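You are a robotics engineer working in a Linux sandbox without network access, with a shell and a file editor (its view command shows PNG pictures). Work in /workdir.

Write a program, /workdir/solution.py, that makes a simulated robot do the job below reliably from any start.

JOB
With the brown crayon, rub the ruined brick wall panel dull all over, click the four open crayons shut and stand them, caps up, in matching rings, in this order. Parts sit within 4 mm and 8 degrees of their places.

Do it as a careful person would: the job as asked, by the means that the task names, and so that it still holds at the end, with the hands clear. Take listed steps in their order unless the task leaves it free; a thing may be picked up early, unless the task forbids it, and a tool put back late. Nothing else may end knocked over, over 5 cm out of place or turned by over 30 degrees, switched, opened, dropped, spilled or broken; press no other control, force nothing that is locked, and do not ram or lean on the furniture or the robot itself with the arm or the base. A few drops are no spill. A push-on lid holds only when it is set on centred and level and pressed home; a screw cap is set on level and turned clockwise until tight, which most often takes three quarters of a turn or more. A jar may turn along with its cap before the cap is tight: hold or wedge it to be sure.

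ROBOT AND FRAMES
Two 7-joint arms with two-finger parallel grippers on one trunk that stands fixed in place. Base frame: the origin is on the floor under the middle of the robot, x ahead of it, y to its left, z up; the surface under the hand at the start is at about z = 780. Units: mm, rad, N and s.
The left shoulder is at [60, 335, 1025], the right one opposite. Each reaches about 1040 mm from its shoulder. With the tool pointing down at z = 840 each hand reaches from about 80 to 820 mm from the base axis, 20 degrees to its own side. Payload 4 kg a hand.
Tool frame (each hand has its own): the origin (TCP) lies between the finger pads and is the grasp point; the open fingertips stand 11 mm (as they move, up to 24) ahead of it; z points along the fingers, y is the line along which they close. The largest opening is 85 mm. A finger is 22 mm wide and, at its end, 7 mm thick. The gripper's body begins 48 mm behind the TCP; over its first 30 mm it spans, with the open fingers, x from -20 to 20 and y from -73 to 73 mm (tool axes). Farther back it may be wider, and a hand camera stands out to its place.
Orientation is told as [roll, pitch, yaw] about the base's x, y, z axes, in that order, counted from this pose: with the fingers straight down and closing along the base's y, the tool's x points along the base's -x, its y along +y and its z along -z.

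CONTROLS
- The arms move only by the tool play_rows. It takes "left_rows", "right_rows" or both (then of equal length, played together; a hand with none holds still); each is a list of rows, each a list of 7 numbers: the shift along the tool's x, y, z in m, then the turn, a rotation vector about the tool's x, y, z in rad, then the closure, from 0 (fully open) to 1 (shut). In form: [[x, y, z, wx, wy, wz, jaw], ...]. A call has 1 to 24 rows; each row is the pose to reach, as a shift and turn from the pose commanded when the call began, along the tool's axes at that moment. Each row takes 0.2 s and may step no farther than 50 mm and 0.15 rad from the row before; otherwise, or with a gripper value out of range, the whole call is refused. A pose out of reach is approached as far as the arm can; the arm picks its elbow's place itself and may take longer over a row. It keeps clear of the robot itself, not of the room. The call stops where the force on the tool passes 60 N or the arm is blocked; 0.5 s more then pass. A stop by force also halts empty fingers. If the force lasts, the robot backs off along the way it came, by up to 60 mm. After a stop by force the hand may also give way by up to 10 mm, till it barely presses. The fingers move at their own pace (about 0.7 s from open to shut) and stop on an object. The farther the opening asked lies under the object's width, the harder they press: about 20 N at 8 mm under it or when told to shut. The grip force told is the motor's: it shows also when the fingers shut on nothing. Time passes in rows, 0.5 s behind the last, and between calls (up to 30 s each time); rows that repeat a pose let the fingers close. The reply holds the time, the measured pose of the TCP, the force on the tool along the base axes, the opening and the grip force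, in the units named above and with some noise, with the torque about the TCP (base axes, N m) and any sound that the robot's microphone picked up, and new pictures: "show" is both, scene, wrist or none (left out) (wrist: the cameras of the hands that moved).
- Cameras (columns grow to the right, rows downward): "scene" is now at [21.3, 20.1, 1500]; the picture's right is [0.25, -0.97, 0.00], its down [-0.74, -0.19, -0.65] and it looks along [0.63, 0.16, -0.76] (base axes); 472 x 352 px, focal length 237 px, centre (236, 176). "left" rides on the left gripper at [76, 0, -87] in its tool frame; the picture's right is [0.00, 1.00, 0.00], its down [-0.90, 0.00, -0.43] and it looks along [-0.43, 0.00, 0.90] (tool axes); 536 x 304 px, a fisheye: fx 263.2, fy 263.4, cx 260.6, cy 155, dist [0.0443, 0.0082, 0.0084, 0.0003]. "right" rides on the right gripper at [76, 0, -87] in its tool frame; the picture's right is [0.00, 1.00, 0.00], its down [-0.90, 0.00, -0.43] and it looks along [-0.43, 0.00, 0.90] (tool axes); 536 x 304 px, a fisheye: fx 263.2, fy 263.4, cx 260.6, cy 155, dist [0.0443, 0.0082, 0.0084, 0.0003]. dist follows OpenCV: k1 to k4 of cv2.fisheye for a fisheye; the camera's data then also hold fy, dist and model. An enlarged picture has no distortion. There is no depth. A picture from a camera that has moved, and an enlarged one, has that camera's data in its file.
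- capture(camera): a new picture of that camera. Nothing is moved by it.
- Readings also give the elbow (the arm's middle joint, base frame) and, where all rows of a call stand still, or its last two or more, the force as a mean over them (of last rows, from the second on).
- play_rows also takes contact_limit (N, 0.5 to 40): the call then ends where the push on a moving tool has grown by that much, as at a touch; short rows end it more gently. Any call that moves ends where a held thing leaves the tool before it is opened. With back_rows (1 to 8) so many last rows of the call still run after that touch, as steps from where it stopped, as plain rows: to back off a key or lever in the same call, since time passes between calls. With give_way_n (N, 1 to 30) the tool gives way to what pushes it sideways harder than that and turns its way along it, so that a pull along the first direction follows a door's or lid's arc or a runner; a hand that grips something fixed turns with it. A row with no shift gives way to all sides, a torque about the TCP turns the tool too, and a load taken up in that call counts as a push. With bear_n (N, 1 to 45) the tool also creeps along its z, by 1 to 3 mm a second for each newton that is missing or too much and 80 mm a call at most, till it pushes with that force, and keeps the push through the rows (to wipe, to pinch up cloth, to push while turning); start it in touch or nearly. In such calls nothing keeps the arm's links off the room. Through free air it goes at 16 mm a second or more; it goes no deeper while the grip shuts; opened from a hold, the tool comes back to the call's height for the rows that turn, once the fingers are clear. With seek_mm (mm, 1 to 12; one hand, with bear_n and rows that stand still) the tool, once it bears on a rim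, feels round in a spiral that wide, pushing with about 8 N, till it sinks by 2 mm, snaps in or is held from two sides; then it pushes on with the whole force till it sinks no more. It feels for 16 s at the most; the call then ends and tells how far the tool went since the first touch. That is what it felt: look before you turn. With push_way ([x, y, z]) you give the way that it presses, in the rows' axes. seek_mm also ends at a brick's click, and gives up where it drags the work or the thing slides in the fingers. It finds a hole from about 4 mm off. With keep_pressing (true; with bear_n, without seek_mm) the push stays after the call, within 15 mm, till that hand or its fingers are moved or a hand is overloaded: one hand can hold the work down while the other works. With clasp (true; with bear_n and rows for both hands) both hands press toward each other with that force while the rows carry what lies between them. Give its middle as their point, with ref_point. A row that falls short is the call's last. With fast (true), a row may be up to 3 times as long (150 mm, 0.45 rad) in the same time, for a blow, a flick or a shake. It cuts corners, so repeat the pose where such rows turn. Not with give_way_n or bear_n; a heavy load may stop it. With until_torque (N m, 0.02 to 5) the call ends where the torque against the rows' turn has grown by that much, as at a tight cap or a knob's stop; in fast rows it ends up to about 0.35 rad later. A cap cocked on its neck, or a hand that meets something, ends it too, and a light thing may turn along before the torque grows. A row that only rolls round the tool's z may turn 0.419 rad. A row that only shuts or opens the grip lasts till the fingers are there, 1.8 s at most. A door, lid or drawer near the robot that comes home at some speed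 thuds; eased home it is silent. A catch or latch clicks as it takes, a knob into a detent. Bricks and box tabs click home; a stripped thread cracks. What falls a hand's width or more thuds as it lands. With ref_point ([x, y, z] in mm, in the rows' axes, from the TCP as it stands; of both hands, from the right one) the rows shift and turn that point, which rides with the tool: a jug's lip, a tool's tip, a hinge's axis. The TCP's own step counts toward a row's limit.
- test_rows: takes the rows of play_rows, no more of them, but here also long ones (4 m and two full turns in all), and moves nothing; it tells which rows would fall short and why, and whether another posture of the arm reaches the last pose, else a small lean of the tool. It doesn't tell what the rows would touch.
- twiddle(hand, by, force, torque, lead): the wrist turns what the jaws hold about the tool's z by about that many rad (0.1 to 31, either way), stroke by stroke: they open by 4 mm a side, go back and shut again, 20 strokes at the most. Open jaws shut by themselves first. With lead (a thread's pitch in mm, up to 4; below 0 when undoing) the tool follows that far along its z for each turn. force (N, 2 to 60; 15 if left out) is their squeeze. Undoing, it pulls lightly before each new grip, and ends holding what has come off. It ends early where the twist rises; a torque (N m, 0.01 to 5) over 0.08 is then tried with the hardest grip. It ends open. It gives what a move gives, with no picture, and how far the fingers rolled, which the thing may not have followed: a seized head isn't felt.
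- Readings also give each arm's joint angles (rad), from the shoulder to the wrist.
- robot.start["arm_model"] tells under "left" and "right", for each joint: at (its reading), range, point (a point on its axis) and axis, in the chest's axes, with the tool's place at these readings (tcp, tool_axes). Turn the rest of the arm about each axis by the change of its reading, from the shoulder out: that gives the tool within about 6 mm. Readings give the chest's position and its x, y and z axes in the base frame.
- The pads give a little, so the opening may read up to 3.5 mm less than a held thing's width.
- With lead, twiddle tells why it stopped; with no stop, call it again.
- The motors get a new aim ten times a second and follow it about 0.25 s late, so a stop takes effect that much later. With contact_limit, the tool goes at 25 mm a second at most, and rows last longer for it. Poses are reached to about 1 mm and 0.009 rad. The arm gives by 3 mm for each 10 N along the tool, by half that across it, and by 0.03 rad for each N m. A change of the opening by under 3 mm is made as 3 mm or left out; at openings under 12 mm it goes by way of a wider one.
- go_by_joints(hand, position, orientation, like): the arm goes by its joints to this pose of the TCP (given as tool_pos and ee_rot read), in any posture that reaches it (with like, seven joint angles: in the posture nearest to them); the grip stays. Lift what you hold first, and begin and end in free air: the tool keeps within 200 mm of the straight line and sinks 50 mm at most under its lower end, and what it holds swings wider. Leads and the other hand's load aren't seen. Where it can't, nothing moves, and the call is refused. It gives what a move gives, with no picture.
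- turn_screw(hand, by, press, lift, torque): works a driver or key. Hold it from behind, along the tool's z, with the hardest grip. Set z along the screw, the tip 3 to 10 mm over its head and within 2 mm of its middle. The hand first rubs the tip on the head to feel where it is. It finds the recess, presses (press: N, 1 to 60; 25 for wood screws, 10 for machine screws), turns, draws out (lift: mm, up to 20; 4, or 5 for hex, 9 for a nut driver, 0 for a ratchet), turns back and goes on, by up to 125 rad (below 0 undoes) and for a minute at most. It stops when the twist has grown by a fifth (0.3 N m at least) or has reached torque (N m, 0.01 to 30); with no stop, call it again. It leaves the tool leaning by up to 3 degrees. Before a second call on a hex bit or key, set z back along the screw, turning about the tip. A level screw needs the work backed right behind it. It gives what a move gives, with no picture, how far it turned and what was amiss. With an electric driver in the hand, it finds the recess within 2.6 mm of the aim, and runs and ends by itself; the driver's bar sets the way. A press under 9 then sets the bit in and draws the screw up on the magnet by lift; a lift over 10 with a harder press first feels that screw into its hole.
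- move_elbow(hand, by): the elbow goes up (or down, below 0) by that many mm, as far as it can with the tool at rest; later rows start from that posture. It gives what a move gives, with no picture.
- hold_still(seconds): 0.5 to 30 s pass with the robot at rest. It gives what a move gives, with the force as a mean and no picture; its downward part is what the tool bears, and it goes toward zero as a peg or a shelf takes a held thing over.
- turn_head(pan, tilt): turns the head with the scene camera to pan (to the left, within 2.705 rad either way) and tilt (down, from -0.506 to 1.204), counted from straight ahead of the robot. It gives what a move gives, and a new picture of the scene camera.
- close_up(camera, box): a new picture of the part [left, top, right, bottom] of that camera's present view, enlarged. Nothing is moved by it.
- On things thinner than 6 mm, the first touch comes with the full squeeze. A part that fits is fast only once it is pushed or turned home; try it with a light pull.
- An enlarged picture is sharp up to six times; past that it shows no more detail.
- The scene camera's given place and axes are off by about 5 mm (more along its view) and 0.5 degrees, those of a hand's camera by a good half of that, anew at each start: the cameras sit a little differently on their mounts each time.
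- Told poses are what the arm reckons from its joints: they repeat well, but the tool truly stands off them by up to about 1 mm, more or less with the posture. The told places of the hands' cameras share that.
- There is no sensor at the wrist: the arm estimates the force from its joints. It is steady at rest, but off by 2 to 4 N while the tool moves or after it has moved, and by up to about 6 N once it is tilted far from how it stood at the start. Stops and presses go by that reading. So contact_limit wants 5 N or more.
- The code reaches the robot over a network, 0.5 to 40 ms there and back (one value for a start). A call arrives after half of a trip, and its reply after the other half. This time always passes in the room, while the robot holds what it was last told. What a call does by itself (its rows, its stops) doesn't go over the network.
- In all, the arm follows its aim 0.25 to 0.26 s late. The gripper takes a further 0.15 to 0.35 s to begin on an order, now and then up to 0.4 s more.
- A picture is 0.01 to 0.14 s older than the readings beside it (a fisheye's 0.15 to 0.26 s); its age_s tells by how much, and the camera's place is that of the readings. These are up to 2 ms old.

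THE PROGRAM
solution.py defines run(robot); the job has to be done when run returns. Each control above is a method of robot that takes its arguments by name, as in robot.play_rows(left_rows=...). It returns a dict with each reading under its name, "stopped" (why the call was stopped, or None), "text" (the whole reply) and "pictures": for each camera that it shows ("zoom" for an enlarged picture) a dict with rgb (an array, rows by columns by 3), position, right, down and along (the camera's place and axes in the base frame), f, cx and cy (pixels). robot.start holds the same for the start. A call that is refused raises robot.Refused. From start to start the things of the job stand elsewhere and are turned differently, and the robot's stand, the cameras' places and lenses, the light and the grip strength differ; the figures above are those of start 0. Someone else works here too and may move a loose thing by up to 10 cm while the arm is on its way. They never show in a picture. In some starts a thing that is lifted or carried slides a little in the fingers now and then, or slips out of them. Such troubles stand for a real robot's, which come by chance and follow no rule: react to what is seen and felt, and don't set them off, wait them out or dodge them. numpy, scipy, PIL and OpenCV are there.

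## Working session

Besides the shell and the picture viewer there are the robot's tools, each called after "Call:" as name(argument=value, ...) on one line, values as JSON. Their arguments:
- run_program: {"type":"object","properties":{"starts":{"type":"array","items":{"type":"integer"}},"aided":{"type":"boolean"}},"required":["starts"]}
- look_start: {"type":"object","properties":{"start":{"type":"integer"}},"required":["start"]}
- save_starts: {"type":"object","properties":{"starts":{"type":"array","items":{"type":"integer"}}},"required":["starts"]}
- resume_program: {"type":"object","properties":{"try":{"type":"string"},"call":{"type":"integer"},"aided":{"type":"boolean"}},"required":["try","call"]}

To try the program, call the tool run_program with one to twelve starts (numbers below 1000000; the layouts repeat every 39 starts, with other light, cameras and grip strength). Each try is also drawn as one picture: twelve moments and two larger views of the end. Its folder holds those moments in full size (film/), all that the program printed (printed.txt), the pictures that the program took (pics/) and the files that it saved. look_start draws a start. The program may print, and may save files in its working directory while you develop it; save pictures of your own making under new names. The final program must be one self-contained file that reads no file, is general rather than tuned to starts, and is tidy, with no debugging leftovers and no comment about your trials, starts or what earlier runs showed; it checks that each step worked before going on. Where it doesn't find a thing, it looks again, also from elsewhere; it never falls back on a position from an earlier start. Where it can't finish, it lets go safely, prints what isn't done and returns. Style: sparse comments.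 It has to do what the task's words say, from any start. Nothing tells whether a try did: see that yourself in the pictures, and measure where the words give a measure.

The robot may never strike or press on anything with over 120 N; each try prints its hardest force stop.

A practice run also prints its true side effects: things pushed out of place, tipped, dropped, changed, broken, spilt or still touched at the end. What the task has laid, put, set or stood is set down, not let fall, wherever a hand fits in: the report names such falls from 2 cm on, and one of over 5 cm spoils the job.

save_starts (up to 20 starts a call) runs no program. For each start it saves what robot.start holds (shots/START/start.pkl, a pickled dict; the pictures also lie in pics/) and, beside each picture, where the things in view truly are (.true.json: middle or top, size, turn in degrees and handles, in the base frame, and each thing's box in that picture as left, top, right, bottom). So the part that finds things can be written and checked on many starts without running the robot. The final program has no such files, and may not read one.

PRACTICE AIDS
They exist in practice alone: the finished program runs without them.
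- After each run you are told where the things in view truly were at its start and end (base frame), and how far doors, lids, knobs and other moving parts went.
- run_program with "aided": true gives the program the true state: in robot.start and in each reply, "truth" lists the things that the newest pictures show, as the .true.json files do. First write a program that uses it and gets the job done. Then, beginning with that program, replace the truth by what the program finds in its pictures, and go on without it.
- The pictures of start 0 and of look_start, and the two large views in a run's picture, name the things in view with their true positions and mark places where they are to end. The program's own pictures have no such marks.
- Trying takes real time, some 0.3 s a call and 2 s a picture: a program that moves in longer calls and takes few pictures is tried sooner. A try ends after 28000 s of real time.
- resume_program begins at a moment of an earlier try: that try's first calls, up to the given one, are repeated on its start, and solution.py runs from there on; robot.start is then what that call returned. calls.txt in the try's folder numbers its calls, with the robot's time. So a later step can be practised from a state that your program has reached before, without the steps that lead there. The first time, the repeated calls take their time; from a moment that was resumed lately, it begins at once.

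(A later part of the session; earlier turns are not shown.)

Call:
run_program(starts=[4], aided=true)

```text
start 4: the program ran to its end; ended at 2219 s after 1188 calls; force stops 0; side effects: none; picture: runs/022_start4/film.png
truly, at the start (base frame, mm): brown crayon middle [529.0, -204.0, 794.0], turned -128.0 degrees; ruined brick wall panel middle [663.0, -145.0, 790.0], turned -104.0 degrees; crayon stand middle [660.0, 95.0, 810.0], turned -90.0 degrees; red crayon middle [555.0, 65.0, 794.0], turned 0.0 degrees; green crayon middle [500.0, 65.0, 794.0], turned 0.0 degrees; yellow crayon middle [775.0, -270.0, 794.0], turned 0.0 degrees; red crayon cap middle [630.0, -10.0, 794.0], turned 90.0 degrees; brown crayon cap middle [630.0, -290.0, 806.0], turned -90.0 degrees; green crayon cap middle [515.0, -60.0, 794.0], turned 90.0 degrees; yellow crayon cap middle [700.0, -260.0, 794.0], turned 90.0 degrees; brown crayon twist knob middle [497.0, -244.0, 794.0], turned to 1260.0 degrees (shut 0.0, open 1260.0); green crayon twist knob middle [500.0, 117.0, 794.0], turned to 630.0 degrees (shut 0.0, open 1260.0); wet paste panel middle [520.0, -425.0, 782.0], turned -96.0 degrees; green crayon stick middle [500.0, 26.0, 794.0], slid to 14.0 (shut 0.0, open 28.0); red crayon twist knob middle [555.0, 117.0, 794.0], turned to 630.0 degrees (shut 0.0, open 1260.0); red crayon stick middle [555.0, 26.0, 794.0], slid to 14.0 (shut 0.0, open 28.0)
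truly, at the end (base frame, mm): brown crayon middle [370.0, 239.0, 787.0], turned -135.0 degrees; ruined brick wall panel middle [665.0, -146.0, 790.0], turned -104.0 degrees; crayon stand middle [655.0, 96.0, 810.0], turned -86.0 degrees; red crayon middle [628.0, 119.0, 856.0], turned 96.0 degrees; green crayon middle [678.0, 123.0, 856.0], turned 99.0 degrees; yellow crayon middle [681.0, 73.0, 856.0], turned 97.0 degrees; red crayon cap middle [628.0, 119.0, 911.0], turned -104.0 degrees; brown crayon cap middle [385.0, -63.0, 800.0], turned -126.0 degrees; green crayon cap middle [678.0, 123.0, 911.0], turned -102.0 degrees; yellow crayon cap middle [681.0, 73.0, 911.0], turned -102.0 degrees; brown crayon stick middle [395.0, 265.0, 787.0], slid to 11.5 (shut 0.0, open 28.0); brown crayon twist knob middle [333.0, 202.0, 787.0], turned to 515.6 degrees (shut 0.0, open 1260.0); blank grey board middle [515.0, 380.0, 781.0], turned -93.0 degrees; glazed brick panel middle [525.0, 230.0, 782.0], turned -85.0 degrees; paste spreader middle [525.0, 500.0, 784.0], turned -12.0 degrees; blank grey board middle [605.0, 385.0, 781.0], turned -86.0 degrees
truly, parts that move: brown crayon twist knob turns from 0 (shut) to 1260 (open) degrees: 1260 at the start, 515.6 to 1260 on the way, 515.6 at the end; green crayon twist knob turns from 0 (shut) to 1260 (open) degrees: 630 at the start, 630 to 630 on the way, 630 at the end; green crayon stick slides from 0 (shut) to 28 (open) mm: 14 at the start, 14 to 14 on the way, 14 at the end; red crayon twist knob turns from 0 (shut) to 1260 (open) degrees: 630 at the start, 629.7 to 630 on the way, 629.7 at the end; red crayon stick slides from 0 (shut) to 28 (open) mm: 14 at the start, 14 to 14 on the way, 14 at the end; brown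 crayon stick slides from 0 (shut) to 28 (open) mm: 28 at the start, 11.4 to 28 on the way, 11.5 at the end; white crayon twist knob turns from 0 (shut) to 1260 (open) degrees: 630 at the start, 630 to 630 on the way, 630 at the end; black crayon twist knob turns from 0 (shut) to 1260 (open) degrees: 630 at the start, 630 to 630 on the way, 630 at the end
 spot right brown crayon NOT FOUND
[1043 1865s] spot right brown crayon NOT FOUND
[1046 1874s] spot right brown crayon NOT FOUND
[1049 1880s] spot right brown crayon NOT FOUND
Trouble: the brown crayon is not to be seen.
[1049 1880s] == stand_up brown
[1054 1892s] spot left brown crayon NOT FOUND
[1058 1900s] spot left brown crayon NOT FOUND
[1061 1908s] spot left brown crayon NOT FOUND
[1065 1914s] spot left brown crayon NOT FOUND
[1068 1922s] spot left brown crayon NOT FOUND
[1071 1929s] spot left brown crayon NOT FOUND
[1074 1936s] spot left brown crayon NOT FOUND
[1078 1949s] spot right brown crayon NOT FOUND
[1081 1956s] spot right brown crayon NOT FOUND
[1084 1963s] spot right brown crayon NOT FOUND
[1087 1970s] spot right brown crayon NOT FOUND
[1090 1978s] spot right brown crayon NOT FOUND
[1093 1987s] spot right brown crayon NOT FOUND
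[1096 1994s] spot right brown crayon NOT FOUND
Trouble: the brown crayon is not to be seen.
[1096 1994s] == stand_up brown
[1101 2005s] spot left brown crayon NOT FOUND
[1105 2013s] spot left brown crayon NOT FOUND
[1108 2020s] spot left brown crayon NOT FOUND
[1111 2028s] spot left brown crayon NOT FOUND
[1114 2034s] spot left brown crayon NOT FOUND
[1117 2041s] spot left brown crayon NOT FOUND
[1120 2048s] spot left brown crayon NOT FOUND
[1124 2062s] spot right brown crayon NOT FOUND
[1127 2069s] spot right brown crayon NOT FOUND
[1130 2076s] spot right brown crayon NOT FOUND
[1133 2082s] spot right brown crayon NOT FOUND
[1136 2091s] spot right brown crayon NOT FOUND
[1139 2100s] spot right brown crayon NOT FOUND
[1142 2106s] spot right brown crayon NOT FOUND
Trouble: the brown crayon is not to be seen.
[1142 2106s] == stand_up brown
[1147 2118s] spot left brown crayon NOT FOUND
[1151 2126s] spot left brown crayon NOT FOUND
[1154 2134s] spot left brown crayon NOT FOUND
[1157 2141s] spot left brown crayon NOT FOUND
[1160 2147s] spot left brown crayon NOT FOUND
[1163 2154s] spot left brown crayon NOT FOUND
[1166 2161s] spot left brown crayon NOT FOUND
[1170 2174s] spot right brown crayon NOT FOUND
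[1173 2181s] spot right brown crayon NOT FOUND
[1176 2188s] spot right brown crayon NOT FOUND
[1179 2195s] spot right brown crayon NOT FOUND
[1182 2204s] spot right brown crayon NOT FOUND
[1185 2212s] spot right brown crayon NOT FOUND
[1188 2219s] spot right brown crayon NOT FOUND
Trouble: the brown crayon is not to be seen.
[1188 2219s] END ['left', 'right'] {'green', 'brown', 'yellow', 'red'} {'green', 'yellow', 'red'}
```

```bash
cd /workdir; grep -v "spot\|NOT FOUND" runs/022_start4/printed.txt | sed -n '4,125p' | cut -c1-165 | sed 's/axerr.*//; s/ q \[.*//; s/  */ /g'
```

```text
[51 120s] look right brown crayon True [ 530.3 -202.6 793.5] 51 err [1. 0.2 1.7] 
[55 127s] feel right True short [-0.2 -0.7 8.4] z 811.3 F [ 1.7 -1.7 1.1] [ 1.4 -0.2 1.4] 
[58 131s] took right brown crayon roll 0.0 gap 14.4 36.1 [-18.4 -0. 7.7] [ 7. -0. 7.1]
[63 142s] look left panel True [ 662.8 -146. 793. ] 75.8 err [-0.2 -1. ]
[66 150s] feel left True short [-0.2 -0. 9.8] z 817.1 F [-1.1 -3. -0.8] [-0.8 -1.5 0.8] 
[68 151s] stays True [ 664.8 -143.2 793. ] 75.9 err [0.8 2.8]
[71 156s] held brown crayon n1 sc 0.80 prior-true [ 1.5 -0.1 -0.3 0. 0.2] fit-true [-0. 0.5 -0.1 -1.9 0.4] 28.0
[73 159s] feel right True short [-0.8 -0.3 23.8] z 853.6 F [2. 1.7 1.7] [0.6 3.1 1.3] 
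[84 200s] bear 816.8/16 853.5/6 853.3/4 853.4/8 853.4/4 853.2/4 852.7/5 852.7/7 851.1/5 850.9/3 851.0/4 850.5/6
[86 201s] stays True [ 663.9 -147. 793. ] 75.8 err [-0.1 -1. ]
[87 201s] held brown crayon n1 sc 0.63 prior-true [ 1.3 0.8 0.3 -0.1 0.8] fit-true [ 0. 1.2 0.1 -0.8 -0. ] 26.0
[89 204s] feel right True short [-0.8 -0.4 21.6] z 849.9 F [1.4 1.4 1.2] [1.8 0.7 0.9] 
[100 245s] bear 849.7/3 849.7/7 849.5/6 849.3/4 849.3/5 849.3/6 849.0/4 848.9/5 849.0/4 849.0/8 848.8/5
[102 246s] stays True [ 664. -147. 793.] 75.8 err [-0. -1.]
[103 246s] held brown crayon n1 sc 1.00 prior-true [-0.1 1.5 -0.7 0.4 -1.3] fit-true [-0.2 2.4 -1. -1.9 0.2] CHEAT 0.63 25.4
[105 249s] feel right True short [ 0.2 0.1 20.5] z 848.7 F [ 0.4 1.5 -1.4] [1.2 1.8 0.6] 
[112 275s] bear 848.7/4 848.7/5 848.4/7 848.2/5 847.7/4 846.6/5 845.6/6
[114 276s] stays True [ 664.2 -147.4 793. ] 75.8 err [ 0.2 -1.4]
[115 276s] held brown crayon n1 sc 0.58 prior-true [1.5 0.3 1.1 0.9 1.7] fit-true [-0.1 0.8 0.3 -0.5 0.4] 22.9
[117 279s] feel right True short [-0.8 0.4 18.9] z 845.1 F [2.7 2.3 1. ] [2.1 2.1 1.2] 
[128 320s] bear 844.9/6 844.9/4 845.0/5 845.0/2 844.8/4 844.9/4 844.6/6 844.6/5 844.6/5 844.3/5 844.1/5
[130 321s] stays True [ 664.2 -147.4 793. ] 75.7 err [ 0.2 -1.4]
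[131 321s] held brown crayon n1 sc 1.00 prior-true [ 0.5 0.8 -0.2 -0.2 -1.5] fit-true [-19.3 2.6 -0.3 -2.1 0.5] CHEAT 0.00 22.5
[133 324s] feel right True short [ 0.5 0.4 18.4] z 844.1 F [2.3 3.1 2.1] [ 0.9 1.3 -0.4] 
[136 335s] bear 842.9/5 841.9/5 841.7/5
[138 336s] stays True [ 664.3 -147.4 793. ] 75.8 err [ 0.3 -1.4]
[139 338s] == lay right
[143 348s] held brown crayon n1 sc 0.99 prior-true [-0.8 -0.2 -0.3 0.9 1.4] fit-true [-0.3 -1.2 -0.6 1.3 0.1] 20.2
[145 351s] feel right True short [ 0.5 0.3 15.1] z 806.0 F [0.4 0.8 3.3] [-1. 1. 2.7] 
[149 356s] == rub left
[155 368s] look left brown crayon True [370.3 49. 787.5] 180 err [ 0.2 -1. -0.6] 
[160 376s] feel left True short [-0.2 -0.2 7.5] z 804.4 F [-1.3 -0.9 0.9] [-0.6 1.3 1.4] 
[163 380s] took left brown crayon roll 0.0 gap 14.4 35.8 [-18.4 0. 7. ] [ 7.1 -0. 7.1]
[168 391s] look right panel True [ 664.2 -144.2 793. ] 75.4 err [0.2 1.8]
[171 398s] feel right True short [ 0.2 -0.3 10.1] z 817.4 F [ 2.1 -0.7 1.6] [ 0.5 -1.1 2.2] 
[173 400s] stays True [ 664.9 -143.6 793. ] 75.2 err [-0.1 2.4]
[176 405s] held brown crayon n1 sc 0.76 prior-true [ 0. -1.3 -1.1 -0.1 0.2] fit-true [-0.2 -1. -0.8 -1.6 -0. ] 20.2
[178 408s] feel left True short [ 0.2 0.8 15.6] z 846.3 F [-0.3 -2.2 -1.3] [-1.5 -3.3 -0.7] 
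[189 449s] bear 817.3/16 845.8/5 845.7/5 846.0/4 845.7/5 845.6/7 845.6/6 845.5/5 845.6/4 845.7/4 844.8/6 844.8/5
[191 450s] stays True [ 664.7 -143.5 793. ] 75.4 err [-0.3 2.5]
[192 450s] held brown crayon n1 sc 1.00 prior-true [ 1.1 -1. -0.6 -1.5 -1. ] fit-true [ 0.4 -0.5 -1.2 -3.4 -0.5] CHEAT 0.65 19.7
[194 454s] feel left True short [-0.1 -0.6 15.2] z 845.3 F [-1.4 -2.1 -1.5] [-1.3 -2.8 -0.3] 
[200 476s] bear 845.2/4 844.6/4 844.1/6 843.6/4 843.2/5 841.7/4
[202 477s] stays True [ 664.8 -143.3 793. ] 75.4 err [-0.2 2.7]
[203 477s] held brown crayon n1 sc 0.71 prior-true [ 1.3 0.3 -0.7 0.4 2.1] fit-true [ 0.8 0.8 -1.3 -1.5 -0.1] 16.9
[205 480s] feel left True short [-0.1 0.4 11.9] z 840.8 F [-0.1 -2.2 0.5] [ 0.4 -2.3 0.4] 
[209 495s] bear 840.7/5 840.7/5 838.0/4 837.1/5
[211 496s] stays True [ 665. -143.5 793. ] 75.4 err [-0. 2.5]
[212 496s] held brown crayon n1 sc 0.61 prior-true [ 0.7 1.1 -1.1 0.6 -1.7] fit-true [ 0.5 1.4 -1.1 -1.6 0.1] 13.5
[214 500s] feel left True short [ 0.5 -0.5 8.1] z 836.0 F [-0.8 -1.7 -0.8] [-1.5 -2.7 0.9] 
[225 541s] bear 835.8/5 835.7/4 835.8/4 835.9/5 835.7/5 835.8/5 836.0/4 835.7/5 835.8/4 835.8/4 835.7/4
[227 542s] stays True [ 665.4 -143.3 793. ] 75.3 err [0.4 2.7]
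[228 542s] held brown crayon n1 sc 1.00 prior-true [ 1.1 0.8 -0.6 -1.4 1.2] fit-true [ 1.1 1.5 -0.6 -3.3 0. ] CHEAT 0.57 13.2
[230 546s] feel left True short [0.2 0.5 8.8] z 836.1 F [ 0.4 -2.3 -1.3] [-0.1 -1. 1.1] 
[241 587s] bear 835.7/6 835.7/4 835.7/6 834.2/5 834.0/6 834.1/4 834.1/4 834.0/4 833.9/4 834.0/4 834.0/5
[243 588s] stays True [ 665.4 -143.2 793. ] 75.4 err [0.4 2.8]
[244 589s] == lay left
[248 600s] held brown crayon n1 sc 0.89 prior-true [-0.3 -0.1 0.8 2.3 -0.7] fit-true [ 1. -0.6 -0. 2.1 -0. ] 11.5
[250 603s] feel left True short [ 0.4 -0.5 13.8] z 806.4 F [-1.4 2.2 0.9] [-1.4 2.5 1.4] 
[254 608s] == cap brown
[262 619s] look right brown cap False [ 675.8 -257.8 793.5] 84 err [-19. 43.4 32.3] tilt 0/90 yaw -90.0
[275 643s] look right brown cap True [ 633.5 -291.2 806. ] UP err [-2.8 -0.3 2.4] tilt 0/0 yaw -90.0
[279 649s] feel right False short [-0.1 0. -0.8] z 824.2 F [-0.6 2.8 1.3] [2.2 3. 1.3] 
[281 652s] took right brown cap roll 0.0 gap 14.7 35.9 [ 4.5 -0. 19.8] [ 6.4 -0. 7.7]
[287 663s] look left brown crayon True [371.2 51.1 787.5] -180 err [ 0.8 0.1 -0.5] 
[291 670s] feel left True short [-0.4 -0.6 7.4] z 803.4 F [-1. -0.2 -0.6] [-0.2 -0.4 1.1] 
[294 674s] took left brown crayon roll 0.0 gap 14.1 35.5 [ 0.1 0. 16.8] [10. -0. 0.]
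[299 685s] held brown crayon n2 sc 0.82 prior-true [ 0.7 -0.4 0.3 0.2 0. ] fit-true [ 2.3 -1.3 0.6 0.5 -0. ] 11.5
[299 685s] held brown cap n2 sc 1.00 prior-true [-0. 3. 0.1 0. -0. ] fit-true [ 1.9 2.7 0. -0.3 -0. ] CHEAT 0.50 11.5
[303 688s] held brown crayon n2 sc 0.89 prior-true [ 1.6 -0.8 0.1 0.5 0. ] fit-true [ 1.4 -0.9 0.4 0.7 0. ] 11.5
[303 688s] held brown cap n2 sc 0.83 prior-true [ 0. -0.2 -0.2 -0.4 0.1] fit-true [ 0.1 -1.2 -0.1 -0.9 0. ] 11.5
[307 693s] feel right False short [ 0.5 -0.3 0.4] z 839.6 F [ 2.2 -2.5 2.4] [ 1.7 -0.6 0.9] mouth 46.3 FL [-0.9 1.6 0.2]
[308 695s] feel right False short [ 0. -0.3 -0.1] z 839.2 F [ 1.7 -0.6 0.9] [ 4. -1.8 2.5] mouth 34.3 FL [-2. 3.2 1.3]
[309 696s] heard snap
[309 696s] feel right True short [ 0.4 -21.5 -0.3] z 839.1 F [ 4. -1.8 2.5] [2.6 0.2 0.6] mouth 33.4 FL [-2.2 1.4 1.6]
[310 698s] heard pop
[312 701s] == lay left
[317 713s] held brown crayon n1 sc 0.66 prior-true [ 1. -1.9 0.6 0.6 0.2] fit-true [ 1.6 -1. 0.3 0.4 0.5] 11.5
[319 716s] feel left True short [ 0.3 -0.4 15.2] z 805.2 F [-1.1 1.2 -0.7] [-0.8 0.4 1.5] 
[323 721s] == cap yellow
[326 729s] noreach right hand would fall short: row 8, 9, 10, 11, 12 (row 8: joint 7 at its end (1 is at the shoulder); short by 14.0 mm and 1.536 rad; another postu
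[330 736s] look right yellow crayon True [ 775.1 -270. 793.5] -90 err [-0. 0.1 0.5] 
[334 744s] feel right True short [ 0.3 -0.2 8. ] z 810.0 F [1.8 2.5 3.2] [-1. 1.3 2.8] 
[337 748s] took right yellow crayon roll 0.0 gap 14.1 35.7 [ 0.1 -0. 17.8] [-10. -0. 0.1]
[337 748s] == lay right
[340 753s] held yellow crayon n1 sc 0.90 prior-true [-1.2 0.8 -0.2 -0.3 -0.1] fit-true [-0.3 1.2 -1.3 0.6 -0.6] 
[342 756s] feel right True short [ 0.4 -0. 14.9] z 805.8 F [1. 1.4 0. ] [1.3 2.9 1.7] 
[351 767s] look right yellow cap True [ 700.5 -260.5 793.5] -89 err [ 0.5 -0.5 0.5] tilt 90/90 yaw 90.0
[355 773s] feel right True short [-0.6 0.6 8.1] z 810.1 F [0.2 1.4 1.5] [2. 1.1 2.8] 
[358 777s] took right yellow cap roll 0.0 gap 14.4 35.7 [ 8.6 -0. 17.4] [10. -0. -0.]
[365 792s] look left yellow crayon True [370.1 48.5 787.5] -179 err [-0.1 -0.5 -0.5] 
[369 799s] feel left True short [ 0.2 -0.5 7.3] z 803.3 F [0.2 0.4 1.3] [-0.3 0.4 1. ] 
[372 803s] took left yellow crayon roll 0.0 gap 14.4 35.9 [ 0.3 0. 17.1] [10. 0. -0.]
[377 812s] held yellow crayon n2 sc 0.80 prior-true [-0.2 0.1 0.4 -0.2 0.3] fit-true [ 0.5 -0.6 1.2 -1. -0.3] 
[377 812s] held yellow cap n2 sc 0.52 prior-true [ 0.4 0.1 0.2 -0.3 -0.8] fit-true [-0.4 0.3 0.2 0.2 -0.7] 
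[381 816s] held yellow crayon n2 sc 0.91 prior-true [ 0.6 -0.8 1.4 -1.2 -0.3] fit-true [ 0.8 -1.1 1.1 0.1 0.1] 
[381 816s] held yellow cap n2 sc 0.63 prior-true [-0.9 0.3 0.5 1.4 1.6] fit-true [-0.3 -0.4 0.1 0.4 1.9] 
[383 819s] feel right False short [0.1 0.4 0.3] z 851.0 F [1.8 2.2 1.4] [0.9 1.9 0.7] mouth 45.8 FL [-1.4 2.6 1. ]
[384 820s] feel right False short [-0.4 -1.9 -0.7] z 850.1 F [0.9 1.9 0.7] [-0.5 0. 0.8] mouth 36.3 FL [-1.6 4.3 1.6]
[385 822s] heard snap
[385 822s] feel right True short [ -0.3 -20.9 -1.2] z 849.3 F [-0.5 0. 0.8] [ 0.9 -0.1 -1.8] mouth 34.9 FL [-2. 3.1 2.1]
[388 826s] == lay left
[393 837s] held yellow crayon n1 sc 0.92 prior-true [-1. -0.8 0.9 0.5 -0. ] fit-true [-1.3 0.4 0.8 2.2 0. ] 
[395 840s] feel left True short [-0.2 -0.6 14.5] z 805.3 F [0.8 0.9 0. ] [ 0.1 0.5 -0.8] 
[399 845s] == cap green
[401 845s] noreach right hand would fall short: row 8, 9, 10, 11, 12 (row 8: joint 6, 7 at its end (1 is at the shoulder); short by 5.0 mm and 0.611 rad; another pos
[402 845s] noreach right hand would fall short: row 8, 9, 10, 11, 12 (row 8: joint 6, 7 at its end (1 is at the shoulder); short by 5.0 mm and 0.611 rad; another pos
[406 852s] look right green cap True [514.8 -59.8 793.5] -90 err [ 0.3 -0.3 0.5] tilt 90/90 yaw 90.0
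[410 858s] feel right True short [ 0.4 -0.5 7.9] z 809.9 F [-0.6 0.7 0.7] [0.1 0.9 2.6] 
[413 862s] took right green cap roll 0.0 gap 14.4 35.7 [ 0.2 -0. 17.6] [-10. -0. -0.1]
[413 862s] == lay right
[416 867s] held green cap n1 sc 1.00 prior-true [-1. -0.4 0.4 -0.1 17.6] fit-true [ 1.3 -0.7 -0.3 0.2 17.8] CHEAT 0.98 
[418 870s] feel right True short [ 0.2 -0.3 13.8] z 804.5 F [-0.1 1.7 1.4] [0.1 0.7 2.9] 
[427 884s] look right green cap False [ 370.1 -131.2 787.5] -162 err [-0.1 -0.2 -0.5] tilt 90/90 yaw 18.0
[431 888s] look right green cap True [ 369.7 -130.9 787.5] -161 err [ 0.3 0.2 -0.5] tilt 90/90 yaw 18.0
[436 896s] feel right True short [-0.3 1.2 7.6] z 803.6 F [-0.8 1.8 -0.1] [ 1.2 -0.1 4.3] 
[439 900s] took right green cap roll 0.0 gap 14.4 36.1 [ 7.7 -0. 17.1] [10. 0. -0.]
[446 913s] look left green crayon True [499. 65. 793.5] -90 err [0. 1. 0.5] 
[450 920s] feel left True short [ 0.3 -0.1 7.4] z 809.4 F [ 0.1 0.6 -0.1] [-0.1 0.7 0.7] 
[453 924s] took left green crayon roll 0.0 gap 14.1 35.8 [-0.1 0. 17. ] [10. -0. -0.]
[458 932s] held green crayon n2 sc 0.97 prior-true [-0.8 0.6 0.4 -0.2 0.2] fit-true [ 0.9 -0.5 0.7 -0.4 -0.1] 
[458 932s] held green cap n2 sc 1.00 prior-true [ 0.2 -1.1 0.3 -0.4 -3. ] fit-true [-0.5 0.1 0.6 0.1 -3.6] CHEAT 0.63 
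```

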